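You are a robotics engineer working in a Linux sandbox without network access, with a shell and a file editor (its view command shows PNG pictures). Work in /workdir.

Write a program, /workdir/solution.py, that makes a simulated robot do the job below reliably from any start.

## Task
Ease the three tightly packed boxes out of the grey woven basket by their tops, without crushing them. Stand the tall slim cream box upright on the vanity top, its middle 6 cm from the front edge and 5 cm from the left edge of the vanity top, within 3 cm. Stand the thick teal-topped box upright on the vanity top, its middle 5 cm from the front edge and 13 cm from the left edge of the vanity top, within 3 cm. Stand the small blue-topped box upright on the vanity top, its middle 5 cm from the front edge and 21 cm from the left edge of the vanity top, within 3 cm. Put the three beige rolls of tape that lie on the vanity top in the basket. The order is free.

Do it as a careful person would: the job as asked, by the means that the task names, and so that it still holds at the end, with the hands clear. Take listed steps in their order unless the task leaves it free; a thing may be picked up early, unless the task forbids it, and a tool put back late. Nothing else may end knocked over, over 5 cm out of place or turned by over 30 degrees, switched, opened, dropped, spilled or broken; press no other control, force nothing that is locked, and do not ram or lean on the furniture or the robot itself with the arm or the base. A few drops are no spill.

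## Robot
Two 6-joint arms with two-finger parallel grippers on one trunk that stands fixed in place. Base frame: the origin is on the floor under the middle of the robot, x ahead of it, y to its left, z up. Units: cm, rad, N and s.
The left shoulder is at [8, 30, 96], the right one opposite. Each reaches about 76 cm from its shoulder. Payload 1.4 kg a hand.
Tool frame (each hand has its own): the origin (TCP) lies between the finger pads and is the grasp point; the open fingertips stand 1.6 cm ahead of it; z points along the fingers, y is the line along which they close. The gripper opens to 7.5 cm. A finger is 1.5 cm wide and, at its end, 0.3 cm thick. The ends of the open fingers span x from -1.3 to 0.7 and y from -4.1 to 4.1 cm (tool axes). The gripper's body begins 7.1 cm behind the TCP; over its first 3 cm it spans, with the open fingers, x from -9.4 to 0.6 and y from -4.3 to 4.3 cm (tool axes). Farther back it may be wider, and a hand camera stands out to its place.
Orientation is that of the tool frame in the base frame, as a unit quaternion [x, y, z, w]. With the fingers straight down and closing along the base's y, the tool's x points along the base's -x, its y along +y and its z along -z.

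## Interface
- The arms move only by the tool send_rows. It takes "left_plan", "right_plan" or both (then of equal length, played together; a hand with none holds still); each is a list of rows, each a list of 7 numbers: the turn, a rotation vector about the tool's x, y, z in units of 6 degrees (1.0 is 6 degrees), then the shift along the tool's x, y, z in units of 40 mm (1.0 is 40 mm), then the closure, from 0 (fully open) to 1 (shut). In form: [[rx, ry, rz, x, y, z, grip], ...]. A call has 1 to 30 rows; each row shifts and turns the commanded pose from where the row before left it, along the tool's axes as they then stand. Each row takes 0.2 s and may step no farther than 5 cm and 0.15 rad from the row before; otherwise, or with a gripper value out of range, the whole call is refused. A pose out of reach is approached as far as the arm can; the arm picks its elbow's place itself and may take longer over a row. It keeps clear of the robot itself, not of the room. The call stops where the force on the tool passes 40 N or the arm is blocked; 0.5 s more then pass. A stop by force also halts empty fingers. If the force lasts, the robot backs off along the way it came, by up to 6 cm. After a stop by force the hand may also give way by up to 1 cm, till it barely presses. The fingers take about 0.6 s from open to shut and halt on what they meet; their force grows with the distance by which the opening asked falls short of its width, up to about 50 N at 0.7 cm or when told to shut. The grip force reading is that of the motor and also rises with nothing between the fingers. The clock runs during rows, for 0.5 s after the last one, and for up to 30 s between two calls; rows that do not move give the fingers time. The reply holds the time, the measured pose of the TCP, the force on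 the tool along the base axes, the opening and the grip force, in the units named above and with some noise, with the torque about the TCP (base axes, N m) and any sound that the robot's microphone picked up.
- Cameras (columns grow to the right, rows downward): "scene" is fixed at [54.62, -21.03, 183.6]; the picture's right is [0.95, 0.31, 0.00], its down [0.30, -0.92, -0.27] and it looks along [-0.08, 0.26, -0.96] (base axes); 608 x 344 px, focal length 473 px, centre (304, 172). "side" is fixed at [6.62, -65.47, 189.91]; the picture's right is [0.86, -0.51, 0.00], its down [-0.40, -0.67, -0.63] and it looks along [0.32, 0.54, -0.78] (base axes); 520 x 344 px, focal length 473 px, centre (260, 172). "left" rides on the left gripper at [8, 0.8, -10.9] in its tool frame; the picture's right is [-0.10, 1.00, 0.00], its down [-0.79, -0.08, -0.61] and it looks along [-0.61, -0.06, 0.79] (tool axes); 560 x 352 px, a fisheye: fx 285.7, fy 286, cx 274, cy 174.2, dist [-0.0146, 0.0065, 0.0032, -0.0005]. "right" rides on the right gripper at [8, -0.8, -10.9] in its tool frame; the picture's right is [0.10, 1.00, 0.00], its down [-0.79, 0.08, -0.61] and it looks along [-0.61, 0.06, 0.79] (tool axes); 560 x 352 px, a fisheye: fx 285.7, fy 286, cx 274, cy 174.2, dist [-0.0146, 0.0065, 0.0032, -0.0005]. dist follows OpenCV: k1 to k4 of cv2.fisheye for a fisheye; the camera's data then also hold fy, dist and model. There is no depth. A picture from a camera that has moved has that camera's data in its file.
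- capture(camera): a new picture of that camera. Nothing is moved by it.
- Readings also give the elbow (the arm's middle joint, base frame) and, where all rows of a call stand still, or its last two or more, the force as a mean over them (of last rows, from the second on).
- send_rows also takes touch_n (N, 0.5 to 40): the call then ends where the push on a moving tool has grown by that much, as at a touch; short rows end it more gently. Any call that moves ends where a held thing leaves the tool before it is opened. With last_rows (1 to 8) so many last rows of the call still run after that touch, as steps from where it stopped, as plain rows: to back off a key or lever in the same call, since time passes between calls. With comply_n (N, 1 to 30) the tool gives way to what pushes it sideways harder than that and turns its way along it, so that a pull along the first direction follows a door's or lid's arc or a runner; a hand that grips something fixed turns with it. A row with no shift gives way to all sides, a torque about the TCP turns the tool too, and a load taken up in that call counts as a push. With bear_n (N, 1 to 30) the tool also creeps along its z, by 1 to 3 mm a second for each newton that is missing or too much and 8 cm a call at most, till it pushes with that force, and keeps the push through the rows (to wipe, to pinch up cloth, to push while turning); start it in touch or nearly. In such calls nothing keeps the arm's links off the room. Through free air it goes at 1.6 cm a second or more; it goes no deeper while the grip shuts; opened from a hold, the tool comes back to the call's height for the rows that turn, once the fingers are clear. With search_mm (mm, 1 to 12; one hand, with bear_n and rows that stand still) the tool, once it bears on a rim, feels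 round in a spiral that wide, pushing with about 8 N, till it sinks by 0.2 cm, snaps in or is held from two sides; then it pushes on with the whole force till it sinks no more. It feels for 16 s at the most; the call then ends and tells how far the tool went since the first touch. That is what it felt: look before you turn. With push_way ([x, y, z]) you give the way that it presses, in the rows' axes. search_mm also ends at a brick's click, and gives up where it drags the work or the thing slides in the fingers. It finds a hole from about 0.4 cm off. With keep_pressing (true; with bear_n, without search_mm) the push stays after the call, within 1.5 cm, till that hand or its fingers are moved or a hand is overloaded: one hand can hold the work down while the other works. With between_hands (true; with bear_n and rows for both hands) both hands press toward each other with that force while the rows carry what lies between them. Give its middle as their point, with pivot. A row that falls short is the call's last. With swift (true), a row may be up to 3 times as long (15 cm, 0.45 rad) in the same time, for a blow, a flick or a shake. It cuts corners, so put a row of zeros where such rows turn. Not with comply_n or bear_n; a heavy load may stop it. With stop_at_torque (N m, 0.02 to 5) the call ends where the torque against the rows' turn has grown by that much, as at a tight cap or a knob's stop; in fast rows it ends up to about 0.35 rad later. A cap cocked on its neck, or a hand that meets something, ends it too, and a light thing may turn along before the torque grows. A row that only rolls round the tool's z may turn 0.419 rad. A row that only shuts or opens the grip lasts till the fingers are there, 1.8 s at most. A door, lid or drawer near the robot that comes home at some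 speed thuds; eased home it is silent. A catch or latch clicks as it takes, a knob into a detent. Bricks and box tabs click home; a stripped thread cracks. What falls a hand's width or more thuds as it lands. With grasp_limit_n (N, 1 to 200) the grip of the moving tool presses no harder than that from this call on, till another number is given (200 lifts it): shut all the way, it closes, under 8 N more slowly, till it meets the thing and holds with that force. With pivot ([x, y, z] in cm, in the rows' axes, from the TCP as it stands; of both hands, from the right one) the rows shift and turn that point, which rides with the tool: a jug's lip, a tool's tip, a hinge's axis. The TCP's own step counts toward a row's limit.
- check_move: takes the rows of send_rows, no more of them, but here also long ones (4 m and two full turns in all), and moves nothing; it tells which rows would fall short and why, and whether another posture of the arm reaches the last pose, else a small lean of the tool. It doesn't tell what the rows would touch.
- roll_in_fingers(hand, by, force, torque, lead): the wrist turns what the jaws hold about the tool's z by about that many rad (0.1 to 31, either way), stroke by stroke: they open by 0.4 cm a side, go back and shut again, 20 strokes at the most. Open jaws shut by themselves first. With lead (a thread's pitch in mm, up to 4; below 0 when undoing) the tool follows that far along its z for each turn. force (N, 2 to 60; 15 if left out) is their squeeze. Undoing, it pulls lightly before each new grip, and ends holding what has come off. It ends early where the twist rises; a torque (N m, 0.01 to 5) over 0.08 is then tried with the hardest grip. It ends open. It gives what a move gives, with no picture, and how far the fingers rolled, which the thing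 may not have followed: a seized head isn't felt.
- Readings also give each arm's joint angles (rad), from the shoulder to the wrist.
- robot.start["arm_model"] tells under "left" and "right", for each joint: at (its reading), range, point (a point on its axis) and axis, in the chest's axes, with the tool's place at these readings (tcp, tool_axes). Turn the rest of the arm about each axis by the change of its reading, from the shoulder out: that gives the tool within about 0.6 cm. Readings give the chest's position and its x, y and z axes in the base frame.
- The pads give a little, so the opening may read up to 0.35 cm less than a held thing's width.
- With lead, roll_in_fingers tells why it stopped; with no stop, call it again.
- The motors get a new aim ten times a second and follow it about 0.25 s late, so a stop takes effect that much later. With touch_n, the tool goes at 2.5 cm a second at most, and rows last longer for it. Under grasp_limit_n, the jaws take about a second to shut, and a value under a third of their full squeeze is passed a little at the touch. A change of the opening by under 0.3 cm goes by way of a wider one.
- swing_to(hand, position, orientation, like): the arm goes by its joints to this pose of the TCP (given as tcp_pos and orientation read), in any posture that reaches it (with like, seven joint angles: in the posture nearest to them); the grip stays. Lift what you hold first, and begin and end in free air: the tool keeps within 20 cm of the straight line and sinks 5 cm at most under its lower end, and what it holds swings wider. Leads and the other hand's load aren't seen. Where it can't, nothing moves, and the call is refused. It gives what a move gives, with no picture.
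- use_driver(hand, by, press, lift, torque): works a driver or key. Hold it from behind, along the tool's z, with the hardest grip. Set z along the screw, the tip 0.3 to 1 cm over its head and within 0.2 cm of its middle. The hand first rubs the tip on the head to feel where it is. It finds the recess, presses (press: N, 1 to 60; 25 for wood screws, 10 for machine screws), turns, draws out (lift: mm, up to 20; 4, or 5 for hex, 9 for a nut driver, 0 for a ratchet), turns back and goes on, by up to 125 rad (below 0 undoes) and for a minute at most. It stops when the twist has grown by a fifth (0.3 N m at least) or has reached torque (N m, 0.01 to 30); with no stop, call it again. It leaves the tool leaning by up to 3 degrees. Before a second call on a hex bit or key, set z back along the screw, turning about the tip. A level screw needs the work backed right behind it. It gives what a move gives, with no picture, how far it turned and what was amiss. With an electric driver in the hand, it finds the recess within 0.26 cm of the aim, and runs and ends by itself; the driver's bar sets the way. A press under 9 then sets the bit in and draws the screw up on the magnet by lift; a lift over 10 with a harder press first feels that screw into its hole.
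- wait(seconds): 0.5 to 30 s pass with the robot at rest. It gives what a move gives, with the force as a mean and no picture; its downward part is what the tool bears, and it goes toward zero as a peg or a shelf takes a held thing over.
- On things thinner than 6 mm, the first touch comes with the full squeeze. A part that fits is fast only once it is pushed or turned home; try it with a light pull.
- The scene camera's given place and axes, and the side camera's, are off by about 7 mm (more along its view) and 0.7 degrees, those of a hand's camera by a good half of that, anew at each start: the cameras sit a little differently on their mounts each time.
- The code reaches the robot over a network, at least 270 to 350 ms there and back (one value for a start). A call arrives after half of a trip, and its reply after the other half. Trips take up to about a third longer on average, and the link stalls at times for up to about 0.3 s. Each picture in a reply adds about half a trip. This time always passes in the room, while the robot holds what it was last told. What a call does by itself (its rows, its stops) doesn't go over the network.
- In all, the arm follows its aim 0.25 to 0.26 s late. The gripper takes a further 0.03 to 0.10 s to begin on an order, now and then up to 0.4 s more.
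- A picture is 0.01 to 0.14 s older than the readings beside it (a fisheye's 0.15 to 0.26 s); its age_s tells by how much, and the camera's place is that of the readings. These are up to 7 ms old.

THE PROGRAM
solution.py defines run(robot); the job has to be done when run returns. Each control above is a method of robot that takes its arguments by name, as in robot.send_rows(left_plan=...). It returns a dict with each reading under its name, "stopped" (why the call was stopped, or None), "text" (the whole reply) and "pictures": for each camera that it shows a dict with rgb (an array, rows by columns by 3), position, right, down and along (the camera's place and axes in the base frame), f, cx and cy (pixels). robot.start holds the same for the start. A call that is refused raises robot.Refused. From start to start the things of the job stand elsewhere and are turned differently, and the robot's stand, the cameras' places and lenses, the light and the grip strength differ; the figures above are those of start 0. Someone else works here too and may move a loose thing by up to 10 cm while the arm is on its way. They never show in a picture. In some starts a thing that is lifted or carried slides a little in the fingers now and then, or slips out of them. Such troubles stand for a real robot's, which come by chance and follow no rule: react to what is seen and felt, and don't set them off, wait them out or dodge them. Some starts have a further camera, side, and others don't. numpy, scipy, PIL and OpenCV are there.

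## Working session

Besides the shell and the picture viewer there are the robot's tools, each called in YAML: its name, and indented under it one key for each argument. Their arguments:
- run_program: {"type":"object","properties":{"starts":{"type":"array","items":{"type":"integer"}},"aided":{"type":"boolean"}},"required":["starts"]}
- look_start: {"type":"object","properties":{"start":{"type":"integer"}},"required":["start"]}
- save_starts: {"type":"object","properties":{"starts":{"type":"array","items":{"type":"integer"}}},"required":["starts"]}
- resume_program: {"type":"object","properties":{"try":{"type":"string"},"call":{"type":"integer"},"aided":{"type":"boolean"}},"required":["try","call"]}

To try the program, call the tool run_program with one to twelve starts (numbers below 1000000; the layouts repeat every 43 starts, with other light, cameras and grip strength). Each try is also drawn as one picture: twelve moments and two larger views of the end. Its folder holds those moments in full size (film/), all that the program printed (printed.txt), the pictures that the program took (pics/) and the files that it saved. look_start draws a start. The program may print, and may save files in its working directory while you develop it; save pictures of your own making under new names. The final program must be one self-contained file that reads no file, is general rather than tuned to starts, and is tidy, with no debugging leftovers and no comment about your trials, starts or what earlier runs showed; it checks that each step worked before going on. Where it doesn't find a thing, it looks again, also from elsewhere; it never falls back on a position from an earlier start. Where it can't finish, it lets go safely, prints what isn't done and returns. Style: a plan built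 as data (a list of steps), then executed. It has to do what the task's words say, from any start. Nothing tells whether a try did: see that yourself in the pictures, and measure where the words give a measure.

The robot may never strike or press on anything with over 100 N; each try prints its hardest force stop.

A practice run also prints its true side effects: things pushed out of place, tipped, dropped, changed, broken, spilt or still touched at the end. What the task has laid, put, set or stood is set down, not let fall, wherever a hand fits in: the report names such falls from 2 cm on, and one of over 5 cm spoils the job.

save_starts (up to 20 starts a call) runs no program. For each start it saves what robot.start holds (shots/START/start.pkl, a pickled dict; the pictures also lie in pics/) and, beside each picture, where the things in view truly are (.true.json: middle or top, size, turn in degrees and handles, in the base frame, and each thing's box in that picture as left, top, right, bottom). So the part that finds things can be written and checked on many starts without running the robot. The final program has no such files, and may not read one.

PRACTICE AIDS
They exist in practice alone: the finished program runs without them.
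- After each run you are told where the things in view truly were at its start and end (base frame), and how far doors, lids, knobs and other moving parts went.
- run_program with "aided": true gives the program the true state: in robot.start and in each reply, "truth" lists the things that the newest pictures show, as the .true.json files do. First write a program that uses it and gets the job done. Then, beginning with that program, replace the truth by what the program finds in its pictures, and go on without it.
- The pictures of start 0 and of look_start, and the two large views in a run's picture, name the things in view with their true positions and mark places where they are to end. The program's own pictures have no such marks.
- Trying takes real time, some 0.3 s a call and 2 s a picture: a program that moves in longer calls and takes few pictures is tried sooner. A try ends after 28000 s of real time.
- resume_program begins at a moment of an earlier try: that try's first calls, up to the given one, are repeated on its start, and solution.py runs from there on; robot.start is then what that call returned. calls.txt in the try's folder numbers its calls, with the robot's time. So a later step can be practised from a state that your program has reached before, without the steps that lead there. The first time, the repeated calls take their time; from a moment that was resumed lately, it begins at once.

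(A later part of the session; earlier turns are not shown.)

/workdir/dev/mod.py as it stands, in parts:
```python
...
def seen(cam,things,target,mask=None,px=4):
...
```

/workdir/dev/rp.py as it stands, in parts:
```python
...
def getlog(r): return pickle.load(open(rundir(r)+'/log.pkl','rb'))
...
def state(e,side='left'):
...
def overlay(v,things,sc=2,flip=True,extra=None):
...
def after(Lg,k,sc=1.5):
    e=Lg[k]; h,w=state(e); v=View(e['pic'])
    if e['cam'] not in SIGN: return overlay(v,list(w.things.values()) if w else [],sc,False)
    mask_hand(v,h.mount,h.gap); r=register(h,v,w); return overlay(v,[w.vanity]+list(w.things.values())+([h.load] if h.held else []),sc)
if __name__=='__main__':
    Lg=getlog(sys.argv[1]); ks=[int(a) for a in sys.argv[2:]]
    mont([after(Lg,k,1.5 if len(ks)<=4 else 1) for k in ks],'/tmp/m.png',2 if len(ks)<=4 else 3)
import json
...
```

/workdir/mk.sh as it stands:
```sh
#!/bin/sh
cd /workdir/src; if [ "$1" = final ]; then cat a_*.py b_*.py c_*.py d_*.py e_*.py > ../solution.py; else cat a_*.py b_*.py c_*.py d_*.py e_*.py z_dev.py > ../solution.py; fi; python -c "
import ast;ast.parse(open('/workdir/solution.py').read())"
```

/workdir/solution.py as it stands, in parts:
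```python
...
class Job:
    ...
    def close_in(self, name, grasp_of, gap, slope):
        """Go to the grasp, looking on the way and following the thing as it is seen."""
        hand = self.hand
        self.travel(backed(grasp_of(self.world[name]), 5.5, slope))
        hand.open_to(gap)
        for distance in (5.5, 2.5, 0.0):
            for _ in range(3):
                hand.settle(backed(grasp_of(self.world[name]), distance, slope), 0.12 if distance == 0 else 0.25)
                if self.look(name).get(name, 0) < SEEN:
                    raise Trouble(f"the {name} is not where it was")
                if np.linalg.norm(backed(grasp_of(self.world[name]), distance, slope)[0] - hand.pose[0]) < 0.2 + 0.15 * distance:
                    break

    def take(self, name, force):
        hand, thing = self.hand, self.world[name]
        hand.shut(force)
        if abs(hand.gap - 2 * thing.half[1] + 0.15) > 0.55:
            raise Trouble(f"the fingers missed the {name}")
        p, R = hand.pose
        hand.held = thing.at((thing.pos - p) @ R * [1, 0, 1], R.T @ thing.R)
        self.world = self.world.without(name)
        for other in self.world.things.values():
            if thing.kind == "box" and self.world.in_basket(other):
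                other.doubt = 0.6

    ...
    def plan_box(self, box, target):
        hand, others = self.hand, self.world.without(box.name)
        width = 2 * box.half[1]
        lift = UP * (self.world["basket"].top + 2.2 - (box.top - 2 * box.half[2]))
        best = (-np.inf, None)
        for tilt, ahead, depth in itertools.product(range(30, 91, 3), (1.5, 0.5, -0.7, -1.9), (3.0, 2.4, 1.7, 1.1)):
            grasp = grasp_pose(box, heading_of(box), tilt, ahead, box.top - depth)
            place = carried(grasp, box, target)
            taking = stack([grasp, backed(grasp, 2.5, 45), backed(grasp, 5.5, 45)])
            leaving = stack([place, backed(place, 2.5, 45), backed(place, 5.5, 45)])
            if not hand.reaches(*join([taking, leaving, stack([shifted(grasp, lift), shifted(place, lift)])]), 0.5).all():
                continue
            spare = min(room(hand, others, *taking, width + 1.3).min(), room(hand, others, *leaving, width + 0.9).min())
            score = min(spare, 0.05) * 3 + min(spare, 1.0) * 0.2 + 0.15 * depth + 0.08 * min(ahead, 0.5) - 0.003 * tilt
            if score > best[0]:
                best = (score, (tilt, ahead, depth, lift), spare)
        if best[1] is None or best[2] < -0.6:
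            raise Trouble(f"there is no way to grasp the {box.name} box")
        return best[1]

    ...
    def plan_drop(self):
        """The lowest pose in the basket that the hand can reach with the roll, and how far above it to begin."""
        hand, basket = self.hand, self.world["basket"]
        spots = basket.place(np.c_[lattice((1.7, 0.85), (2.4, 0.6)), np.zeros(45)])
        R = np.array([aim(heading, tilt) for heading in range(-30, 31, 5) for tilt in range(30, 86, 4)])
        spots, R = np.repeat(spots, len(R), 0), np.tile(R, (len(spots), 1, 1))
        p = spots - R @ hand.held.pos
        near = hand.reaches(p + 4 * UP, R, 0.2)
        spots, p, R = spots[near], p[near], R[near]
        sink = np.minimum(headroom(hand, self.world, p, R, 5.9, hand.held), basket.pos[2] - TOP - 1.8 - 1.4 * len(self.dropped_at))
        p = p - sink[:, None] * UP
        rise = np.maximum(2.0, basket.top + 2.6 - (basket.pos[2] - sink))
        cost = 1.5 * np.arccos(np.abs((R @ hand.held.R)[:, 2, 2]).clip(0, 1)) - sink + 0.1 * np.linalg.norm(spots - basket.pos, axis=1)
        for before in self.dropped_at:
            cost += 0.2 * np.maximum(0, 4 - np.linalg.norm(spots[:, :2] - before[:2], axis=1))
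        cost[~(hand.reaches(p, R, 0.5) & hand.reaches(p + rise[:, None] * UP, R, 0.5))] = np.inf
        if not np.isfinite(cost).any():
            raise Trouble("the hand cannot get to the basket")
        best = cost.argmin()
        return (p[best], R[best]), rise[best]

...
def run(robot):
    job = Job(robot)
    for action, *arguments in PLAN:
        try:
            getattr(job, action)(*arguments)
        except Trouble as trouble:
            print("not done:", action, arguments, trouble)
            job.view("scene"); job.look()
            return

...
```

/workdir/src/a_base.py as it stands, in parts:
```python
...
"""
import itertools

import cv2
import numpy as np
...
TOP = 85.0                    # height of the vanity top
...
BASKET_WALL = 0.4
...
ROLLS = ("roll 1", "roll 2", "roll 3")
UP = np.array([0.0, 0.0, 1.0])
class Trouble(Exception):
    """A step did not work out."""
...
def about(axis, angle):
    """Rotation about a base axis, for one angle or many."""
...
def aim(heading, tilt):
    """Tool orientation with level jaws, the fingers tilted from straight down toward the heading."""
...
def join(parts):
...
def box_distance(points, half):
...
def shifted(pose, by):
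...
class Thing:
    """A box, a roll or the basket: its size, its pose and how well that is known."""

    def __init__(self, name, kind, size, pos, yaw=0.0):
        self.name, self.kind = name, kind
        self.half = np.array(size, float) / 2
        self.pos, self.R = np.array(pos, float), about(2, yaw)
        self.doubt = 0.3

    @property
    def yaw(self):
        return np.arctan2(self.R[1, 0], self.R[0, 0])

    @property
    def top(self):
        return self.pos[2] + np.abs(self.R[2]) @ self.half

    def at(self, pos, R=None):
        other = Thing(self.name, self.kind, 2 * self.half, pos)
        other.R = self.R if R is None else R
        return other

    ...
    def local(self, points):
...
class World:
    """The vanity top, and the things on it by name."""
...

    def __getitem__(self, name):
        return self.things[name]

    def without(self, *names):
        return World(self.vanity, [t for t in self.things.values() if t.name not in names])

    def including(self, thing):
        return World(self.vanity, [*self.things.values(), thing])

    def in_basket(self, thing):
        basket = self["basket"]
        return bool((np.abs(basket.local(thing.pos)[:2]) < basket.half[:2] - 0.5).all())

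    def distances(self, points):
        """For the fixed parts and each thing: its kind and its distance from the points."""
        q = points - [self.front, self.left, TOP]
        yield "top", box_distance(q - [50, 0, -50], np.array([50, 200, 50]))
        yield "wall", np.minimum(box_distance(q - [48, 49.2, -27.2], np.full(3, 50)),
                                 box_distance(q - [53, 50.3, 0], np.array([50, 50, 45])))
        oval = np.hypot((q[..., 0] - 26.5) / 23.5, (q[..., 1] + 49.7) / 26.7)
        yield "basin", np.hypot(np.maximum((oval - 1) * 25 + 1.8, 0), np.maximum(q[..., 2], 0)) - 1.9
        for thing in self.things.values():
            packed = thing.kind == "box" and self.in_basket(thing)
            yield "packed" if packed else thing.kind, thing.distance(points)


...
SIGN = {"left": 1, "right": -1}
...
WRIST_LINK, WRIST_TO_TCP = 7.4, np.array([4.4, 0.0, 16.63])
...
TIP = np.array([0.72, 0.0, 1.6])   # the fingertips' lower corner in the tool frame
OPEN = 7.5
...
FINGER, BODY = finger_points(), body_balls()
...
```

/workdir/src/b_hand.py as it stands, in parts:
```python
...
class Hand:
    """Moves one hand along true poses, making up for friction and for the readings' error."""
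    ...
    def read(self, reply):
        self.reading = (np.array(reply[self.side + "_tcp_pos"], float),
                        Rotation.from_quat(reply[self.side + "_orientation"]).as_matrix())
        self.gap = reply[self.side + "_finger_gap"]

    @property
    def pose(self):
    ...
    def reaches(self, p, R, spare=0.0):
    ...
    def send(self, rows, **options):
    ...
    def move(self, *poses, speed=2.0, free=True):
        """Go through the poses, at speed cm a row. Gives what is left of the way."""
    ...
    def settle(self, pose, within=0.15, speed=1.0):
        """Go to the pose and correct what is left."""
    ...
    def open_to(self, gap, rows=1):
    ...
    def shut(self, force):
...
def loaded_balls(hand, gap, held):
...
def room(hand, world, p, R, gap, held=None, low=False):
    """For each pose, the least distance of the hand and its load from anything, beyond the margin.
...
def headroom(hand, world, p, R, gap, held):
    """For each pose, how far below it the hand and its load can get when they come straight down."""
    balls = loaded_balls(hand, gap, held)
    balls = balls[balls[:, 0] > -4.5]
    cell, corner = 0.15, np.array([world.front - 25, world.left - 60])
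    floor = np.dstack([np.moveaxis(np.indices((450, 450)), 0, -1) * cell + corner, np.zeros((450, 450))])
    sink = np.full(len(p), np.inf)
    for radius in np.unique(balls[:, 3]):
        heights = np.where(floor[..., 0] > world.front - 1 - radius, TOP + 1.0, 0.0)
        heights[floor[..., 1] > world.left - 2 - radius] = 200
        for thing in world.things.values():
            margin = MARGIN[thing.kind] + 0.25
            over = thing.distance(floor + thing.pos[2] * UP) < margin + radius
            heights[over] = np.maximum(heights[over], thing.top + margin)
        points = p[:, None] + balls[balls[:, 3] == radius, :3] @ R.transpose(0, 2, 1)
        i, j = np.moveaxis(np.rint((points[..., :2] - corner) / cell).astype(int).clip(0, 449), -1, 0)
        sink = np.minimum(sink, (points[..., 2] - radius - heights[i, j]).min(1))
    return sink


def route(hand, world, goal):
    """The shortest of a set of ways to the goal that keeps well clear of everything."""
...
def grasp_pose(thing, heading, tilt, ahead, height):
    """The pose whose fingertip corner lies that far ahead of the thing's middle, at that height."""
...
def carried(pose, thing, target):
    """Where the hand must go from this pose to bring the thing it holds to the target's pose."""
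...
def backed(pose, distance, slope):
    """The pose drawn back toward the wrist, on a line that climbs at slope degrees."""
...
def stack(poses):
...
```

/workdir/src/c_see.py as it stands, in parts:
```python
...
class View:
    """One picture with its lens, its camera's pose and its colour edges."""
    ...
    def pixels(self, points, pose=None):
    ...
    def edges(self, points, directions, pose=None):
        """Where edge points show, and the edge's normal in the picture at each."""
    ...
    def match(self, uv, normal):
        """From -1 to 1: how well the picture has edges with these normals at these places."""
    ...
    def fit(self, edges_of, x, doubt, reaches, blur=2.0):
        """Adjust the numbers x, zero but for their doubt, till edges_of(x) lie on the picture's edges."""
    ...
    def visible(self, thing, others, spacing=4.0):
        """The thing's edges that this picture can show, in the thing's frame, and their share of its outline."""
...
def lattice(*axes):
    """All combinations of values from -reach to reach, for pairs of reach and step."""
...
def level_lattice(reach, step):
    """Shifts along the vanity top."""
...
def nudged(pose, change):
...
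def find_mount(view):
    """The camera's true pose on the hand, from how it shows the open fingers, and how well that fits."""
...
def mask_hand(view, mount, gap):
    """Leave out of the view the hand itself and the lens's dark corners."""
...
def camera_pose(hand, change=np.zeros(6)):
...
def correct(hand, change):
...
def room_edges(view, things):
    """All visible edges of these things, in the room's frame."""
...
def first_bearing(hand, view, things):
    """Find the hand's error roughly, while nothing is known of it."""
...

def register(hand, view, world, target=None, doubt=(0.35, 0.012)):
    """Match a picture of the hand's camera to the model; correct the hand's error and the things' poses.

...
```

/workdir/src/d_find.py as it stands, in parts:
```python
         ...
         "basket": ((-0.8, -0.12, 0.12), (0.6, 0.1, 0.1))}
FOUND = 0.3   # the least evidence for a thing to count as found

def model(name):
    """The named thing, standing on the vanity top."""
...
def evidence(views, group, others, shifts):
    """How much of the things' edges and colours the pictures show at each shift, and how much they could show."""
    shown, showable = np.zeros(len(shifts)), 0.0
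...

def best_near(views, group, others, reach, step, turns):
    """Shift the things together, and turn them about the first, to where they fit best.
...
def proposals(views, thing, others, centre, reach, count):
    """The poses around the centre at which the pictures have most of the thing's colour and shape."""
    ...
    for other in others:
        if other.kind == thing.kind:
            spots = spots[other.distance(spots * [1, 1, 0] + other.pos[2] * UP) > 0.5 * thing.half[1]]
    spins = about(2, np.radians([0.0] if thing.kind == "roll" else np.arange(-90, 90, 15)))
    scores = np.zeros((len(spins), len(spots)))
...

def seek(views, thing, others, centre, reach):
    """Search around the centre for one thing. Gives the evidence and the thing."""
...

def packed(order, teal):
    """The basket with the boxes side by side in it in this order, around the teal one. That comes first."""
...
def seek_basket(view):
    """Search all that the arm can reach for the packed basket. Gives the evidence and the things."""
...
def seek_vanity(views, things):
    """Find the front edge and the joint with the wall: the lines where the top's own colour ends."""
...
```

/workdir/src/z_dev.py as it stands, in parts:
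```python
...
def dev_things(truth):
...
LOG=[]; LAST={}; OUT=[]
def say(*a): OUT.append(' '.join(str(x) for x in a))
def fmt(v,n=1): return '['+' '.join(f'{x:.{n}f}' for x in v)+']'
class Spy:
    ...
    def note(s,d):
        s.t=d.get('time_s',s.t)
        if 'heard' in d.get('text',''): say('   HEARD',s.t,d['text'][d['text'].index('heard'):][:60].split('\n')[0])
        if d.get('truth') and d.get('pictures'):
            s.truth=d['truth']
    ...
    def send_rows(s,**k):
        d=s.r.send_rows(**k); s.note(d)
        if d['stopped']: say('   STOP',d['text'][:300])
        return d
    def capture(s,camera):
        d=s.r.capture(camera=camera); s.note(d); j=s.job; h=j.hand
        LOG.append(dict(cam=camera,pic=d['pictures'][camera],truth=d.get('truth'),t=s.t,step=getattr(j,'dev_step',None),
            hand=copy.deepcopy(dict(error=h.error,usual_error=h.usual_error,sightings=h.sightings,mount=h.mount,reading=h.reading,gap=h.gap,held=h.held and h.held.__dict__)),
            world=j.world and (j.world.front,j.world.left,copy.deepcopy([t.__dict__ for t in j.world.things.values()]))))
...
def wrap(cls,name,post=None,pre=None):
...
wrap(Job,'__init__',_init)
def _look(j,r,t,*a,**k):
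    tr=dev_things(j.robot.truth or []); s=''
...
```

```bash
cd /workdir; python - <<'E'
p='/workdir/src/a_base.py'; s=open(p).read()
s=s.replace("import itertools\n","import itertools\nfrom typing import NamedTuple\n")
s=s.replace('''        self.doubt = 0.3

''','''        self.doubt = 0.4

''')
s=s.replace('''    def at(self, pos, R=None):''','''    @property
    def foot(self):
        return 2 * self.pos[2] - self.top

    def at(self, pos, R=None):''')
s=s.replace('''    def __getitem__(self, name):
        return self.things[name]

    def without(self, *names):
        return World(self.vanity, [t for t in self.things.values() if t.name not in names])

    def including(self, thing):
        return World(self.vanity, [*self.things.values(), thing])
''','''    def __getitem__(self, name):
        if name not in self.things:
            raise Trouble(f"the {name} is not to be seen")
        return self.things[name]

    def __iter__(self):
        return iter(self.things.values())

    def without(self, *names):
        return World(self.vanity, [thing for thing in self if thing.name not in names])

    def including(self, *things):
        return World(self.vanity, [*self, *things])
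''')
s=s.replace('''        basket = self["basket"]
        return bool((np.abs(basket.local(thing.pos)[:2]) < basket.half[:2] - 0.5).all())''','''        basket = self.things.get("basket")
        return basket is not None and bool((np.abs(basket.local(thing.pos)[:2]) < basket.half[:2] - 0.5).all())''')
s=s.replace("        for thing in self.things.values():\n            packed","        for thing in self:\n            packed")
open(p,'w').write(s)

p='/workdir/src/b_hand.py'; s=open(p).read()
s=s.replace('''        self.gap = reply[self.side + "_finger_gap"]
''','''        self.gap = reply[self.side + "_finger_gap"]
        self.elbow = np.array(reply[self.side + "_elbow"], float)
''')
s=s.replace("for thing in world.things.values():","for thing in world:")
open(p,'w').write(s)

p='/workdir/src/c_see.py'; s=open(p).read()
s=s[:s.index('def register(hand')]+'''def register(hand, view, things, target=None, doubt=(0.35, 0.012)):
    """Match a picture of the hand's camera to the things; correct the hand's error and their poses.

    Gives for each thing in view how well its edges were found.
    """
    last, hand.error = hand.error, hand.usual_error
    view.pose = camera_pose(hand, last - hand.error)
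    blockers = things + ([hand.load] if hand.held else [])
    parts = {thing.name: view.visible(thing, blockers, 4 if thing.kind != "vanity" else 10)[:2] for thing in things}
    things = [thing for thing in things if len(parts[thing.name][0]) >= 12]
    if all(thing.kind == "vanity" for thing in things):
        hand.error = last
        return {}

    def edges_of(x):
        moved = [t.at(t.pos + [dx, dy, 0], about(2, dyaw) @ t.R) for t, (dx, dy, dyaw) in zip(things, x[6:].reshape(-1, 3))]
        points, directions = join([(t.place(parts[t.name][0]), parts[t.name][1] @ t.R.T) for t in moved])
        return view.edges(points, directions, camera_pose(hand, x[:6]))

    x = np.r_[last - hand.error, np.zeros(3 * len(things))]
    points = np.concatenate([thing.place(parts[thing.name][0]) for thing in things])[::2]
    shifts = lattice((2.0, 0.1), (2.0, 0.1), (1.2, 0.4)) @ view.pose[1].T
    scores = view.match(view.pixels(points - shifts[:, None]), edges_of(x)[1][::2]).mean(1)
    x[:3] += shifts[np.argmax(scores - 0.04 * ((x[:3] + shifts) ** 2).sum(1))]
    pose = camera_pose(hand, x[:6])
    doubts = [doubt[0]] * 3 + [doubt[1]] * 3
    for i, thing in enumerate(things):
        points, directions = parts[thing.name]
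        if len(points) >= 30 and (thing.name == target or thing.doubt > 0.45):
            shifts = level_lattice(1.5, 0.1)
            far = np.linalg.norm(shifts, axis=1)
            normal = view.edges(thing.place(points), directions @ thing.R.T, pose)[1]
            scores = view.match(view.pixels(thing.place(points) + shifts[:, None], pose), normal).mean(1) - 0.05 * far
            if scores.max() > max(0.3, scores[far < 0.15].max() + 0.05):
                x[6 + 3 * i:8 + 3 * i] = shifts[scores.argmax(), :2]
                thing.doubt = max(thing.doubt, 1.5 * far[scores.argmax()])
        doubts += [thing.doubt, thing.doubt, 1e-4 if thing.kind in ("roll", "vanity") else 0.1 * thing.doubt]
    x, left = view.fit(edges_of, x, doubts, (6, 4, 3, 2, 2))
    counts = np.cumsum([len(parts[thing.name][0]) for thing in things])[:-1]
    found = np.split(view.match(*edges_of(x)), counts)
    scores = {thing.name: part.sum() / (len(part) + 8) for thing, part in zip(things, found)}
    if np.concatenate(found).mean() < 0.3:
        hand.error = last
        view.pose = camera_pose(hand)
        return dict.fromkeys(scores, 0.0)
    for thing, (dx, dy, dyaw), spread in zip(things, x[6:].reshape(-1, 3), left[6:].reshape(-1, 3)):
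        if scores[thing.name] > 0.3:
            thing.pos, thing.R = thing.pos + [dx, dy, 0], about(2, dyaw) @ thing.R
            thing.doubt = max(0.15, spread[:2].max())
    correct(hand, x[:6])
    hand.sightings += 1
    hand.usual_error = hand.usual_error + (hand.error - hand.usual_error) / min(hand.sightings, 5)
    view.pose = camera_pose(hand)
    return scores


def register_load(hand, view):
    """Find how the held thing lies now: it can slide and swivel between the pads. Gives how well that fits."""
    view.pose, down = hand.mount, -hand.pose[1][2] * [1, 0, 1]

    def moved(x):
        spin = about(1, x[2])
        return hand.held.at(spin @ hand.held.pos + x[0] * down + x[1] * np.cross(down, [0, 1, 0]), spin @ hand.held.R)

    best = (-np.inf, None)
    for slide, swivel in itertools.product(np.arange(0, 4.5, 1.0), np.radians(np.arange(-24, 25, 3))):
        tries = lattice((0.5, 0.08), (1.2, 0.2), (0, 1)) + [slide, 0, swivel]
        thing = moved([slide, 0, swivel])
        points, directions, _ = view.visible(thing, [], 6.0)
        if len(points) >= 15:
            uv = view.pixels(thing.place(points) + (tries[:, :1] - slide)[:, None] * down
                             + tries[:, 1:2, None] * np.cross(down, [0, 1, 0]))
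            found = view.match(uv, view.edges(thing.place(points), directions @ thing.R.T)[1])
            scores = found.sum(1) / (len(points) + 15) - np.abs(tries) @ [0.01, 0.04, 0.2]
            best = max(best, (scores.max(), tries[scores.argmax()]), key=lambda pair: pair[0])
    if best[0] < 0.25:
        return 0.0
    points, directions, _ = view.visible(moved(best[1]), [])

    def edges_of(x):
        thing = moved(best[1] + x[:3])
        return view.edges(thing.place(points) + [0, x[3], 0], directions @ thing.R.T)

    x, _ = view.fit(edges_of, np.zeros(4), [0.3, 0.3, 0.04, 0.1], (3, 2, 2))
    hand.held = moved(best[1] + x[:3])
    return view.match(*edges_of(x)).mean()


# ---------------------------------------------------------------- the fixed cameras

def mask_arm(view, hand):
    """Leave the forearm and the hand out of a fixed camera's view."""
    p, R = hand.pose
    balls = loaded_balls(hand, hand.gap, hand.held)
    forearm = np.linspace(p - R @ WRIST_TO_TCP, hand.elbow, 12)
    points, radii = np.r_[p + balls[:, :3] @ R.T, forearm], np.r_[balls[:, 3] + 1.2, np.full(12, 6.0)]
    sizes = radii * view.focal[0] / np.linalg.norm(points - view.pose[0], axis=1)
    for (u, v), size in zip(view.pixels(points).clip(-999, 9999), sizes):
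        cv2.circle(view.free, (int(u), int(v)), int(size) + 1, 0.0, -1)


def bring_in_line(view, things):
    """Correct a fixed camera's pose so that it shows the things where they are taken to be. Gives the fit."""
    points, directions = room_edges(view, things)
    if len(points) < 40:
        return 0.0
    shifts = level_lattice(4, 0.2)
    scores = view.match(view.pixels(points - shifts[:, None]), view.edges(points, directions)[1]).mean(1)
    change, _ = view.fit(lambda x: view.edges(points, directions, nudged(view.pose, x)),
                         np.r_[shifts[scores.argmax()], 0, 0, 0], [1.5] * 3 + [0.01] * 3, (3, 2, 2, 1.5), blur=1.0)
    view.pose = nudged(view.pose, change)
    return view.match(*view.edges(points, directions)).mean()
'''
open(p,'w').write(s)

p='/workdir/src/d_find.py'; s=open(p).read()
s=s.replace('''        if other.kind == thing.kind:
            spots = spots[other.distance(spots * [1, 1, 0] + other.pos[2] * UP) > 0.5 * thing.half[1]]
''','''        if thing.kind in (other.kind, "roll"):
            inside = box_distance(other.local(spots)[:, :2], other.half[:2] * (0.7 if other.kind == "roll" else 1))
            spots = spots[inside > 0.5 * thing.half[1]]
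''')
a=s.index('def seek(views'); b=s.index('def packed(')
s=s[:a]+'''def seek(views, group, others, centre, reach):
    """Search around the centre for things that go with the first of them. Gives the evidence and the things."""
    lead, fits = group[0], []
    others = [other for other in others if all(other.name != thing.name for thing in group)]
    for guess in proposals(views, lead, others, centre, reach, 6):
        spin = about(2, (guess.yaw - lead.yaw + np.pi / 2) % np.pi - np.pi / 2)
        moved = [thing.at(guess.pos + spin @ (thing.pos - lead.pos), spin @ thing.R) for thing in group]
        fits.append(best_near(views, moved, others, 1.6, 0.2, [0.0] if lead.kind == "roll" else np.arange(-12, 13, 3.0)))
    return max(fits, key=lambda fit: fit[0])[1:]


def is_gone(views, thing, others):
    """Whether the pictures show that the thing is not where it is taken to be."""
    shifts = level_lattice(2.4, 0.15)
    shown, showable = evidence(views, [thing], others, shifts)
    here = shown[np.linalg.norm(shifts, axis=1) < 0.8].max()
    return showable > 0.4 and here < max(GONE * showable, 0.7 * shown.max())


'''+s[b:]
s=s.replace('''FOUND = 0.3   # the least evidence for a thing to count as found''','''FOUND = {"box": 0.33, "basket": 0.27, "roll": 0.45}   # the least evidence for a thing to count as found
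GONE = 0.17                                           # and the most for it to count as gone''')
open(p,'w').write(s)
E
cat > src/e_job.py <<'E'

# ---------------------------------------------------------------- choosing grasps and places

def heading_of(box):
    return (np.degrees(box.yaw) + 90) % 180 - 90


def box_grasp(box, tilt, ahead, depth):
    return grasp_pose(box, heading_of(box), tilt, ahead, box.top - depth)


def roll_grasp(roll, heading, tilt):
    return grasp_pose(roll, heading, tilt, 0.2, TOP + 0.35)


def plan_place(world, box, goal, wish, yaw):
    """The box at the free place nearest to the wish, well within the goal's tolerance."""
    spots = level_lattice(2.0, 0.25) + [*goal, TOP + box.half[2]]
    spots = spots[np.linalg.norm(spots[:, :2] - goal, axis=1) < 2.0]
    for spot in spots[np.argsort(np.linalg.norm(spots[:, :2] - wish, axis=1))]:
        target = box.at(spot, about(2, yaw + box.yaw - np.radians(heading_of(box))))
        skin = target.place(target.skin())
        if all(d.min() > 0.5 for kind, d in world.without(box.name).distances(skin) if kind != "top"):
            return target
    raise Trouble(f"the place for the {box.name} is taken")


def plan_box(hand, world, box, target):
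    """The tilt, place and depth of a grasp at the box's top that suits both taking it and setting it down."""
    others, width = world.without(box.name), 2 * box.half[1]
    lift = UP * (world["basket"].top + 2.2 - box.foot if world.in_basket(box) else 2.0)
    best = (-np.inf, None, None)
    for tilt, ahead, depth in itertools.product(range(30, 91, 3), (1.5, 0.5, -0.7, -1.9), (4.0, 3.0, 2.4, 1.7, 1.1)):
        grasp = box_grasp(box, tilt, ahead, depth)
        place = carried(grasp, box, target)
        taking, leaving = (stack([backed(pose, distance, 45) for distance in (0, 2.5, 5.5)]) for pose in (grasp, place))
        if not hand.reaches(*join([taking, leaving, stack([shifted(grasp, lift), shifted(place, lift)])]), 0.5).all():
            continue
        spare = min(room(hand, others, *taking, width + 1.3).min(), room(hand, others, *leaving, width + 0.9).min(),
                    box.distance(grasp[0] + BODY[:, :3] @ grasp[1].T).min() - 0.8)
        score = 3 * min(spare, 0.05) + 0.2 * min(spare, 1.0) + 0.15 * depth + 0.08 * min(ahead, 0.5) - 0.003 * tilt
        best = max(best, (score, spare, (tilt, ahead, depth)), key=lambda choice: choice[0])
    if best[1] is None or best[1] < -0.6:
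        raise Trouble(f"there is no way to grasp the {box.name}")
    return best[2]


def plan_roll(hand, world, roll):
    """How much room the best grasp of the roll has, and its heading and tilt."""
    choices = np.array(list(itertools.product(range(-60, 41, 5), range(20, 76, 5))))
    ways = [stack([backed(roll_grasp(roll, *choice), distance, 65) for choice in choices]) for distance in (0, 2.5, 5.5)]
    usable = np.all([hand.reaches(*way, 0.5) for way in ways], 0)
    if not usable.any():
        return -np.inf, None
    spare = np.min([room(hand, world.without(roll.name), p[usable], R[usable], 6.3, low=True) for p, R in ways], 0)
    headings, tilts = choices[usable].T
    best = np.argmax(np.minimum(spare, 1.0) - 0.006 * np.abs(tilts - 50) - 0.002 * np.abs(headings + 10))
    return spare[best], choices[usable][best]


def plan_drop(hand, world, earlier):
    """The lowest pose in the basket that the hand can get to with the roll, and the pose above it to begin at."""
    basket = world["basket"]
    spots = basket.place(lattice((1.7, 0.85), (2.4, 0.6), (0, 1)))
    R = np.array([aim(heading, tilt) for heading in range(-30, 31, 5) for tilt in range(30, 86, 4)])
    spots, R = np.repeat(spots, len(R), 0), np.tile(R, (len(spots), 1, 1))
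    p = spots - R @ hand.held.pos
    near = hand.reaches(p + 4 * UP, R, 0.2)
    spots, p, R = spots[near], p[near], R[near]
    sink = np.minimum(headroom(hand, world, p, R, 5.9, hand.held), basket.pos[2] - TOP - 1.8 - 1.4 * len(earlier))
    p = p - sink[:, None] * UP
    above = p + np.maximum(2.0, basket.half[2] + 2.6 + sink)[:, None] * UP
    cost = 1.5 * np.arccos(np.abs((R @ hand.held.R)[:, 2, 2]).clip(0, 1)) - sink + 0.1 * np.linalg.norm(spots - basket.pos, axis=1)
    for before in earlier:
        cost += 0.2 * np.maximum(0, 4 - np.linalg.norm(spots[:, :2] - before[:2], axis=1))
    cost[~(hand.reaches(p, R, 0.5) & hand.reaches(above, R, 0.5))] = np.inf
    if not np.isfinite(cost).any():
        raise Trouble("the hand cannot get to the basket")
    best = cost.argmin()
    return (p[best], R[best]), (above[best], R[best])


# ---------------------------------------------------------------- the work

GRIP_FORCE = {"cream": 15, "teal": 17, "blue": 12, "roll": 15}   # N: firm, and far from what dents a box
SEEN = 0.25   # how well a thing's edges must match in the hand's picture for it to count as seen


class Job:
    """The robot and what it knows of the scene."""

    def __init__(self, robot):
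        self.robot = robot
        self.hand, self.other = Hand(robot, "left"), Hand(robot, "right")
        self.cameras = {name: None for name in ("scene", "side") if name in robot.start["pictures"]}
        self.world = None
        self.origin = None    # the held thing as it stood before it was taken
        self.missing = {}     # things lost from sight, as they were last known
        self.stowed = {}      # where each roll was let go in the basket

    # ---- seeing

    def view(self, camera):
        return View(self.robot.capture(camera=camera)["pictures"][camera])

    def fixed_view(self, camera):
        view = self.view(camera)
        view.pose = self.cameras[camera] or view.pose
        for hand in (self.hand, self.other):
            mask_arm(view, hand)
        return view

    def hand_view(self):
        hand = self.hand
        view = self.view(hand.side)
        if hand.mount is None:
            hand.mount = find_mount(view)[0]
        mask_hand(view, hand.mount, hand.gap)
        view.pose = camera_pose(hand)
        return view

    def look(self, target=None):
        """Look with the hand's camera. Gives the view, and whether it shows the target."""
        view = self.hand_view()
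        if self.hand.held:
            register_load(self.hand, view)
        scores = register(self.hand, view, [*self.world, self.world.vanity], target)
        return view, scores.get(target, 0) > SEEN

    def outlooks(self):
        """Views to find the basket in: the fixed cameras', then the hand's from several places."""
        for camera in self.cameras:
            yield self.fixed_view(camera)
        for y in (20.0, 5.0, -10.0):
            self.hand.move((np.array([34.0, y, 112.0]), aim(0, 30)), speed=3)
            yield self.hand_view()

    def overview_pose(self, basket, aside=0.0):
        return np.array([min(basket.pos[0] - 24.5, 50.0), basket.pos[1] - 3 + aside, 105.0]), aim(0, 45)

    def survey(self):
        """Clear the view, find everything, and bring all the cameras in line with one another."""
        hand = self.hand
        self.other.move((np.array([28.0, -40.0, 96.0]), aim(0, 0)), speed=3)
        hand.move((np.array([28.0, hand.pose[0][1], 100.0]), aim(0, 5)), speed=3)
        hand.open_to(OPEN)
        for view in self.outlooks():
            score, things = seek_basket(view)
            if score > FOUND["box"]:
                break
        else:
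            raise Trouble("the packed basket is not to be seen")
        basket = things[-1]
        for name in ROLLS:
            score, found = seek([view], [model(name)], things, basket.pos, 34)
            if score > FOUND["roll"]:
                things += found
        for aside in (0.0, -5.0, -10.0):
            hand.move(self.overview_pose(basket, aside), speed=3)
            hand.error, hand.mount = np.zeros(6), None
            view = self.hand_view()
            first_bearing(hand, view, things)
            if register(hand, view, things, doubt=(1.0, 0.04)).get("basket", 0) > SEEN:
                break
        else:
            raise Trouble("the hand's camera does not show the basket where the others do")
        views = [view]
        for camera in list(self.cameras):
            view = self.fixed_view(camera)
            if bring_in_line(view, things) > 0.3:
                self.cameras[camera] = view.pose
                views.append(view)
            else:
                del self.cameras[camera]
        score, vanity = seek_vanity(views, things)
        if score < 0.15:
            raise Trouble("the edges of the vanity top are not to be seen")
        self.world = World(vanity, things)
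        self.missing = {name: model(name).at(basket.pos) for name in ROLLS if name not in self.world.things}
        self.update(views)

    def update(self, views):
        """Search the views for what has moved, is missing or has come out of the basket again."""
        world = self.world
        gone = [thing for thing in world if is_gone(views, thing, world)]
        if any(thing.kind == "basket" for thing in gone):
            group = sorted((thing for thing in world if world.in_basket(thing)), key=lambda thing: -thing.top)
            score, found = seek(views, group, world, group[0].pos, 14)
            if score > FOUND["basket"]:
                world = world.including(*found)
                gone = [thing for thing in world if thing.kind != "basket" and is_gone(views, thing, world)]
        self.missing.update({thing.name: thing for thing in gone})
        world = world.without(*self.missing)
        strays = {name: model(name).at([*spot[:2], TOP]) for name, spot in list(self.stowed.items())[-1:]}
        for name, last in sorted({**self.missing, **strays}.items(), key=lambda item: -item[1].half[2]):
            score, (thing,) = seek(views, [model(name)], world, last.pos, 34 if last.kind == "roll" else 15)
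            if score > FOUND[thing.kind]:
                if thing.kind == "box" and world.in_basket(thing):
                    score, (thing,) = best_near(views, [thing.at(thing.pos + BASKET_WALL * UP)], world, 0.6, 0.1, [-2, 0, 2])[1:]
                thing.doubt = 0.6
                world = world.including(thing)
                self.missing.pop(name, None)
                self.stowed.pop(name, None)
        self.world = world

    def check_scene(self):
        """Make sure with a fixed camera that nothing has been moved."""
        for camera in list(self.cameras)[:1]:
            view = self.fixed_view(camera)
            moved = [thing.name for thing in self.world if is_gone([view], thing, self.world)]
            if moved:
                before = self.world
                self.update([view, *map(self.fixed_view, list(self.cameras)[1:])])
                if any(name in self.missing or np.linalg.norm(self.world[name].pos - before[name].pos) > 0.8 for name in moved):
                    raise Trouble(f"the {moved[0]} has moved")

    def overview(self):
        """Take the hand out of the way and look at everything with all cameras, again if something is missing."""
        self.update([*map(self.fixed_view, self.cameras)])
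        basket = self.world.things.get("basket") or self.missing["basket"]
        for aside in (0.0, -9.0):
            p, R = self.overview_pose(basket, aside)
            self.travel((np.array([min(p[0], self.world.front - 11), p[1], p[2] + 2]), R))
            self.hand.open_to(OPEN)
            self.update([self.look()[0], *map(self.fixed_view, self.cameras)])
            if not self.missing:
                break

    # ---- handling

    def travel(self, goal, speed=2.5):
        self.hand.move(*route(self.hand, self.world, goal), speed=speed)

    def close_in(self, name, grasp_of, gap, slope):
        """Go to the grasp, looking on the way and following the thing as it is seen."""
        hand = self.hand
        self.travel(backed(grasp_of(self.world[name]), 7.5, slope))
        hand.open_to(gap)
        self.check_scene()
        for distance in (7.5, 3.0, 0.0):
            for _ in range(4):
                hand.settle(backed(grasp_of(self.world[name]), distance, slope), 0.12 + 0.05 * distance)
                if not self.look(name)[1]:
                    raise Trouble(f"the {name} is not where it was")
                if np.linalg.norm(backed(grasp_of(self.world[name]), distance, slope)[0] - hand.pose[0]) < 0.25 + 0.1 * distance:
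                    break

    def take(self, name):
        hand, thing = self.hand, self.world[name]
        gap = hand.gap
        hand.shut(GRIP_FORCE[name.split()[0]])
        if abs(hand.gap - 2 * thing.half[1] + 0.15) > 0.55:
            hand.open_to(gap)
            raise Trouble(f"the fingers missed the {name}")
        p, R = hand.pose
        hand.held, self.origin = thing.at((thing.pos - p) @ R * [1, 0, 1], R.T @ thing.R), thing
        if self.world.in_basket(thing):
            for other in filter(self.world.in_basket, self.world):
                other.doubt = 0.6
        self.world = self.world.without(name)

    def holds(self):
        return self.hand.held is not None and self.hand.gap > 2 * self.hand.held.half[1] - 0.8

    def check_hold(self):
        if not self.holds():
            raise Trouble(f"the {self.origin.name} slipped out")

    def lift_out(self):
        """Ease the held box straight up till its foot is well over the rim, and draw it back from the basket."""
        hand, basket = self.hand, self.world["basket"]
        (x, y, z), R = hand.pose
        hand.move((np.array([x, y, z + 1.3]), R), speed=0.8)
        for _ in range(6):
            heights = hand.pose[0][2] + np.arange(0, min(5.5, basket.top + 3.4 - hand.load.foot), 0.1)
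            poses = [(np.array([x, y, height]), R) for height in heights]
            poses = [pose for pose in poses if hand.reaches(*stack([pose]), 0.2)[0]]
            if len(poses) < 6:
                break
            hand.move(poses[-1], speed=0.8)
            self.check_hold()
            self.look()
            if hand.load.top - (hand.pose[0] + hand.pose[1] @ TIP)[2] < 0.5 * self.depth:
                raise Trouble(f"the {self.origin.name} has slid down in the fingers")
        if hand.load.foot < basket.top + 1.0:
            raise Trouble(f"the {self.origin.name} does not clear the rim")
        options = [shifted(hand.pose, side * R[:, 1]) for side in (0, -0.8, 0.8)]
        clear = options[np.argmax(room(hand, self.world, *stack(options), hand.gap, hand.held).round(1))]
        back = basket.R[:, np.abs(basket.R[0]).argmax()] * np.sign(basket.R[0, np.abs(basket.R[0]).argmax()])
        out = (hand.load.pos - basket.pos) @ back + np.abs(back @ basket.R) @ basket.half + hand.held.half[0] + 1.2
        hand.move(clear, shifted(clear, -out * back), speed=1.2)
        self.check_hold()

    def set_down(self, target):
        """Bring the held thing over its place, lower it till it stands, and let go."""
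        hand = self.hand
        for height in (3.0, 1.0):
            self.travel(shifted(carried(hand.pose, hand.load, target), height * UP), speed=1.2)
            self.check_hold()
            self.look()
            if height > 2:
                self.check_scene()
        self.lower(carried(hand.pose, hand.load, target), 3.0)
        self.check_hold()
        self.look()
        self.let_go()

    def lower(self, place, farther):
        """Go down in small steps, to the place and if need be farther, till the hand is held up."""
        hand, sag = self.hand, self.hand.sag
        for height in np.arange(hand.pose[0][2] - place[0][2] - 0.6, -farther, -0.4):
            if hand.move(shifted(place, height * UP), speed=0.4, free=False)[2] < -0.65:
                hand.sag = self.empty_sag
                hand.move(hand.pose, free=False)
                return
        raise Trouble(f"the {self.origin.name} met no ground")

    def let_go(self):
        hand, load = self.hand, self.hand.load
        floor = TOP + BASKET_WALL * self.world.in_basket(load)
        self.world = self.world.including(load.at([*load.pos[:2], floor + load.half[2]], about(2, load.yaw)))
        hand.held = None
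        hand.open_to(2 * load.half[1] + 0.9, rows=3)
        self.back_off()

    def back_off(self):
        for slope in (45, 25, 0):
            pose = backed(self.hand.pose, 5.5, slope)
            if self.hand.reaches(*stack([pose]))[0]:
                self.hand.move(pose, speed=1.0)
                break

    def recover(self):
        """After a trouble: put down what is still held, get clear, and look at everything anew."""
        hand = self.hand
        if hand.held:
            hand.send([[0.0] * 6 + [hand.closure]] * 2)
        if self.holds():
            try:
                self.set_down(self.origin)
            except Trouble:
                if self.holds():
                    self.lower(hand.pose, hand.load.foot - TOP + 3.0)
                    self.let_go()
        if hand.held:
            load, hand.held = hand.load, None
            if load.kind == "roll" and self.world.in_basket(load):
                self.stowed[load.name] = load.pos
            else:
                self.missing[load.name] = load
        self.back_off()
        self.overview()

    # ---- the kinds of steps

    def stand_box(self, name, goal, wish, yaw):
        box = self.world[name]
        target = plan_place(self.world, box, goal, wish, yaw)
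        tilt, ahead, self.depth = plan_box(self.hand, self.world, box, target)
        self.close_in(name, lambda box: box_grasp(box, tilt, ahead, self.depth), 2 * box.half[1] + 1.3, 45)
        self.empty_sag = self.hand.sag
        self.take(name)
        if self.world.in_basket(self.origin):
            self.lift_out()
        self.set_down(target)
        if not self.look(name)[1]:
            raise Trouble(f"the {name} is not standing where it was set")

    def stow_roll(self):
        hand = self.hand
        plans = {roll.name: plan_roll(hand, self.world, roll) for roll in self.world if roll.kind == "roll"}
        if not plans:
            raise Trouble("no further roll is to be seen")
        name = max(plans, key=lambda name: plans[name][0])
        spare, choice = plans[name]
        if spare < -0.8:
            raise Trouble("there is no way to grasp a roll")
        self.close_in(name, lambda roll: roll_grasp(roll, *choice), 6.3 + np.clip(spare - 0.4, 0, 0.8), 65)
        self.empty_sag = self.hand.sag
        self.take(name)
        hand.move(backed(hand.pose, 4.0, 75), speed=1.0)
        for speed in (1.8, 1.0):
            self.check_hold()
            low, above = plan_drop(hand, self.world, self.stowed.values())
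            self.travel(above, speed)
            self.check_hold()
            if speed > 1:
                self.look()
                self.check_scene()
        hand.settle(above, 0.2)
        hand.move(low, speed=0.7)
        self.check_hold()
        self.stowed[name], hand.held = hand.load.pos, None
        hand.open_to(5.9, rows=2)
        hand.move(above, speed=1.0)


# ---------------------------------------------------------------- the plan

class Stand(NamedTuple):
    """Stand a box that far from the front and left edges; aside and yaw leave room for the hand."""
    box: str
    front: float
    left: float
    aside: tuple
    yaw: float

    def goal(self, world):
        return np.array([world.front + self.front, world.left - self.left])

    def is_done(self, job):
        box = job.world.things.get(self.box)
        return box is not None and np.linalg.norm(box.pos[:2] - self.goal(job.world)) < 2.4

    def do(self, job):
        goal = self.goal(job.world)
        job.stand_box(self.box, goal, goal + self.aside, np.radians(self.yaw))

    def __str__(self):
        return f"stand the {self.box} box {self.front} cm from the front edge and {self.left} cm from the left edge"


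class Stow(NamedTuple):
    """Put a roll in the basket, to make that many."""
    count: int

    def is_done(self, job):
        return len(job.stowed) >= self.count

    def do(self, job):
        job.stow_roll()

    def __str__(self):
        return f"put roll {self.count} of {len(ROLLS)} in the basket"


PLAN = [Stand("cream", 6, 5, (0.0, -0.1), 6),
        Stand("teal", 5, 13, (-0.3, 1.0), 0),
        Stand("blue", 5, 21, (-0.4, 1.2), 0),
        Stow(1), Stow(2), Stow(3)]
ROUNDS, TRIES = 3, 3


def execute(job, plan):
    """Do each step that is not done, and go through the plan again till a last look finds all of it done."""
    for _ in range(ROUNDS):
        for step in plan:
            for _ in range(TRIES):
                if step.is_done(job):
                    break
                try:
                    step.do(job)
                except Trouble as trouble:
                    print(f"{step}: {trouble}")
                    job.recover()
        job.overview()
        if all(step.is_done(job) for step in plan):
            break


def run(robot):
    job = Job(robot)
    try:
        job.survey()
        execute(job, PLAN)
    except Trouble as trouble:
        print("giving up:", trouble)
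    for step in PLAN:
        if job.world is None or not step.is_done(job):
            print("not done:", step)
E
python - <<'E'
p='/workdir/src/z_dev.py'; s=open(p).read()
a=s.index('def _look(');
s=s[:a]+'''def wrapf(name,post):
    f=globals()[name]
    def g(*a,**k):
        t=time.process_time()
        try: r=f(*a,**k)
        except Trouble as e: say('   TROUBLE in',name,e); raise
        post(r,time.process_time()-t,*a,**k); return r
    globals()[name]=g
JOB=[]
def off(th):
    j=JOB[0]; c=[x for x in dev_things(j.robot.truth or []) if x.kind==th.kind and (x.kind=='roll' or x.name==th.name)]
    return min((th.pos-x.pos for x in c),key=np.linalg.norm)-getattr(j,'dev_shift',0) if c else None
def _reg(r,t,h,view,things,*a,**k):
    j=JOB[0]; s=''
    for th in things:
        if th.name in r:
            e=off(th); s+=f' {th.name[0]+th.name[-1]}:{r[th.name]:.2f}'+(fmt(e[:2]) if e is not None and np.abs(e[:2]).max()>.45 else '')
    say(f'  look#{len(LOG)-1} t{j.robot.t:.0f} at',fmt(h.pose[0]),'err',fmt(h.error[:3]),fmt(np.degrees(h.error[3:])),s)
wrapf('register',_reg)
def _load(r,t,h,view):
    e=off(h.load); tilt=np.degrees(np.arctan2(h.load.R[0,2],h.load.R[2,2]))
    say(f'    load {r:.2f} depth {h.load.top-(h.pose[0]+h.pose[1]@TIP)[2]:.1f} tilt {tilt:.0f}','' if e is None else 'off'+fmt(e),f'{t:.1f}s')
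wrapf('register_load',_load)
def _surv(j,r,t):
    tr=j.robot.start.get('truth')
    if tr:
        j.robot.truth=tr; j.dev_shift=off(j.world['basket']); v=[x for x in tr if 'vanity' in x['name']][0]['top']
        say('  survey shift',fmt(j.dev_shift),'F,L off',fmt(np.array([j.world.front-v[0]+14,j.world.left-v[1]-11.5])-j.dev_shift[:2]),list(j.cameras),list(j.missing),f'{t:.0f}s')
wrap(Job,'survey',_surv,lambda j:JOB.append(j))
def _step(n):
    def f(j,*a,**k): j.dev_step=(n,*a[:1]); say('==',n,*a[:1],f't{j.robot.t:.0f}')
    return f
for _n in ('stand_box','stow_roll','recover','overview'): wrap(Job,_n,pre=_step(_n))
wrapf('plan_box',lambda r,t,*a:say('  plan_box',r,f'{t:.1f}s'))
wrapf('plan_roll',lambda r,t,h,w,roll:say('  plan_roll',roll.name,fmt(roll.pos),round(float(r[0]),2),r[1]))
wrapf('plan_drop',lambda r,t,h,w,e:say('  plan_drop',fmt(r[0][0]-w['basket'].pos*[1,1,0]),'az %.0f tilt %.0f'%(np.degrees(np.arctan2(r[0][1][1,2],r[0][1][0,2])),np.degrees(np.arccos(-r[0][1][2,2])))))
wrapf('is_gone',lambda r,t,views,th,o:r and say('    GONE',th.name,f'#{len(LOG)-1}',len(views)))
wrapf('seek',lambda r,t,views,g,*a:(r[0]>.3 or g[0].kind!='roll') and say('    seek',g[0].name,f'{r[0]:.2f}',fmt(r[1][0].pos),f'{np.degrees(r[1][0].yaw):.0f}'))
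for _n in ('seek_basket','seek_vanity','find_mount'): wrapf(_n,lambda r,t,*a,n=_n:say('   ',n,f"{r[1] if n=='find_mount' else r[0]:.2f}"))
for _n in ('first_bearing','bring_in_line'): wrapf(_n,lambda r,t,*a,n=_n:say('   ',n,f"{r:.2f}"))
wrap(Job,'take',lambda j,r,t,*a,**k:say('  take',a[0],'gap',j.hand.gap))
def _move(h,r,t,*a,**k):
    if h.side=='left' and (np.linalg.norm(r)>.75 or DEV_ALL): say('    move',fmt(a[-1][0]),'left',fmt(r,2),'gap',h.gap,k)
DEV_ALL=False
wrap(Hand,'move',_move)
_run=run
def run(robot):
    spy=Spy(robot)
    try: _run(spy)
    except Exception: say(traceback.format_exc()); print(traceback.format_exc()[-900:])
    finally:
        say('end t',spy.t); pickle.dump(LOG,open('log.pkl','wb')); open('log.txt','w').write('\\n'.join(OUT)+'\\n')
'''
s=s.replace("if d['stopped']: say('   STOP',d['text'][:300])","if d['stopped']: say('   STOP',s.t,d['stopped'][:120])")
s=s.replace("gap=h.gap,held","gap=h.gap,elbow=h.elbow,held").replace("cam=camera,pic","cam=camera,cams=dict(j.cameras),q=s.q,pic").replace("        s.t=d.get('time_s',s.t)\n","        s.t=d.get('time_s',s.t)\n        if 'left_joint angles' in d: s.q=d['left_joint angles']\n")
open(p,'w').write(s)
p='/workdir/dev/rp.py'; s=open(p).read()
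s=s.replace("""    if e['cam'] not in SIGN: return overlay(v,list(w.things.values()) if w else [],sc,False)
    mask_hand(v,h.mount,h.gap); r=register(h,v,w);""","""    if e['cam'] not in SIGN:
        v.pose=e.get('cams',{}).get(e['cam']) or v.pose
        if hasattr(h,'elbow'): mask_arm(v,h)
        return overlay(v,[w.vanity,*w] if w else [],sc,False)
    mask_hand(v,h.mount,h.gap); h.held and register_load(h,v); r=register(h,v,[*w,w.vanity]);""")
open(p,'w').write(s)
E
./mk.sh; cat > /tmp/t7.py <<'E'
import sys; sys.path[:0]=['/workdir/dev']
from rp import *
import solution as S
f=[c.cell_contents for c in S.register_load.__closure__ if callable(c.cell_contents) and c.cell_contents.__name__=='register_load'][0]
for r in sys.argv[1:]:
  for k,e in enumerate(getlog(r)):
    if e['cam']!='left' or not e['hand']['held']: continue
    h,w=state(e); v=View(e['pic']); mask_hand(v,h.mount,h.gap)
    c=[x for x in dev_things(e['truth']) if x.kind==h.held.kind and (x.kind=='roll' or x.name==h.held.name)]
    err=lambda:min((h.load.pos-x.pos for x in c),key=np.linalg.norm) if c else None
    tilt=lambda:np.degrees(np.arctan2(h.load.R[0,2],h.load.R[2,2]))
    a=err(); ta=tilt(); t0=time.time(); q=f(h,v); print(r,k,h.held.name,f'{q:.2f}',a,err(),f'{ta:.0f} {tilt():.0f} {time.time()-t0:.1f}s')
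E
python /tmp/t7.py 013_start4 013_start7 012_start2 013_start12
```

```text
013_start4 4 cream 0.65 [0.08 0.08 0.02] [0.34 0.08 0.18] 1 -0 0.2s
013_start4 5 cream 0.63 [ 0.13  0.28 -0.13] [0.37 0.3  0.02] 1 0 0.2s
013_start4 10 teal 0.38 [0.2  0.38 2.5 ] [0.27 0.39 0.  ] 0 -1 0.2s
013_start4 11 teal 0.33 [0.32 0.17 2.36] [ 0.12  0.16 -0.06] -1 -0 0.2s
013_start7 4 cream 0.66 [-0.02  0.19 -0.05] [ 0.16  0.2  -0.01] -0 -0 0.2s
013_start7 5 cream 0.64 [ 0.22  0.24 -0.14] [ 0.42  0.26 -0.09] 1 0 0.2s
013_start7 12 teal 0.50 [0.11 0.11 0.12] [0.32 0.11 0.14] 0 -0 0.2s
013_start7 13 teal 0.54 [ 0.13 -0.01  0.  ] [ 0.3  -0.    0.02] 0 0 0.2s
013_start7 18 blue 0.79 [0.12 0.17 0.07] [0.27 0.17 0.13] -0 -1 0.2s
013_start7 19 blue 0.82 [ 0.1   0.01 -0.09] [ 0.13  0.01 -0.04] -0 -1 0.1s
013_start7 24 roll 3 0.50 [ 0.58  0.4  -0.34] [ 0.62  0.41 -0.34] -7 -6 0.2s
013_start7 30 roll 2 0.57 [ 0.54  0.69 -0.24] [ 0.55  0.7  -0.26] -15 -15 0.2s
013_start7 34 roll 1 0.62 [ 0.27  0.44 -0.09] [ 0.28  0.45 -0.09] 2 2 0.2s
012_start2 4 cream 0.74 [-0.06  0.03 -0.03] [0.11 0.03 0.08] 1 1 0.2s
012_start2 5 cream 0.71 [ 0.04  0.05 -0.14] [ 0.18  0.07 -0.06] 1 1 0.2s
012_start2 10 teal 0.80 [ 0.    0.09 -0.05] [0.16 0.09 0.05] 1 1 0.2s
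012_start2 11 teal 0.84 [ 0.02 -0.09  0.04] [ 0.16 -0.09  0.14] 0 -0 0.2s
012_start2 18 blue 0.88 [ 0.32 -0.02 -0.12] [ 0.31 -0.02 -0.09] 0 -0 0.2s
012_start2 19 blue 0.83 [ 0.44 -0.05 -0.2 ] [ 0.3  -0.05 -0.22] 0 0 0.2s
012_start2 25 roll 2 0.66 [0.01 0.36 0.05] [-0.03  0.34  0.04] -18 -18 0.2s
012_start2 30 roll 3 0.23 [ 0.11  0.18 -0.56] [ 0.26  0.25 -0.2 ] -18 -16 0.2s
012_start2 36 roll 1 -0.06 [-0.22  0.26 -0.07] [-0.44  0.12 -1.49] -4 4 0.2s
013_start12 6 cream 0.74 [-0.07  0.21 -0.1 ] [0.04 0.21 0.05] -0 -0 0.2s
013_start12 7 cream 0.75 [ 0.03  0.46 -0.16] [ 0.17  0.47 -0.03] -0 -1 0.2s
013_start12 15 teal 0.00 [ 0.04 -0.1   5.52] [ 0.04 -0.1   5.52] -0 -0 0.2s
```

```bash
cd /workdir; python - <<'E'
p='/workdir/src/c_see.py'; s=open(p).read()
s=s.replace('''    hand.held = moved(best[1] + x[:3])
    return view.match(*edges_of(x)).mean()
''','''    score = view.match(*edges_of(x)).mean()
    if score > 0.28:
        hand.held = moved(best[1] + x[:3])
    return score
''')
open(p,'w').write(s)
E
./mk.sh; cat > lg <<'E'
#!/bin/sh
# brief log: only troubles and notable lines
for r in "$@"; do d=$(ls -d /workdir/runs/*$r | tail -1); echo "#### $d"; grep -v -E "^  look|plan_roll|plan_drop|^    load 0\.[4-9].*tilt -?[0-3] |^    (find_mount|first_bearing|bring_in_line|seek_)" $d/log.txt | cut -c1-150; done
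E
chmod +x lg
```

```text
(no output)
```

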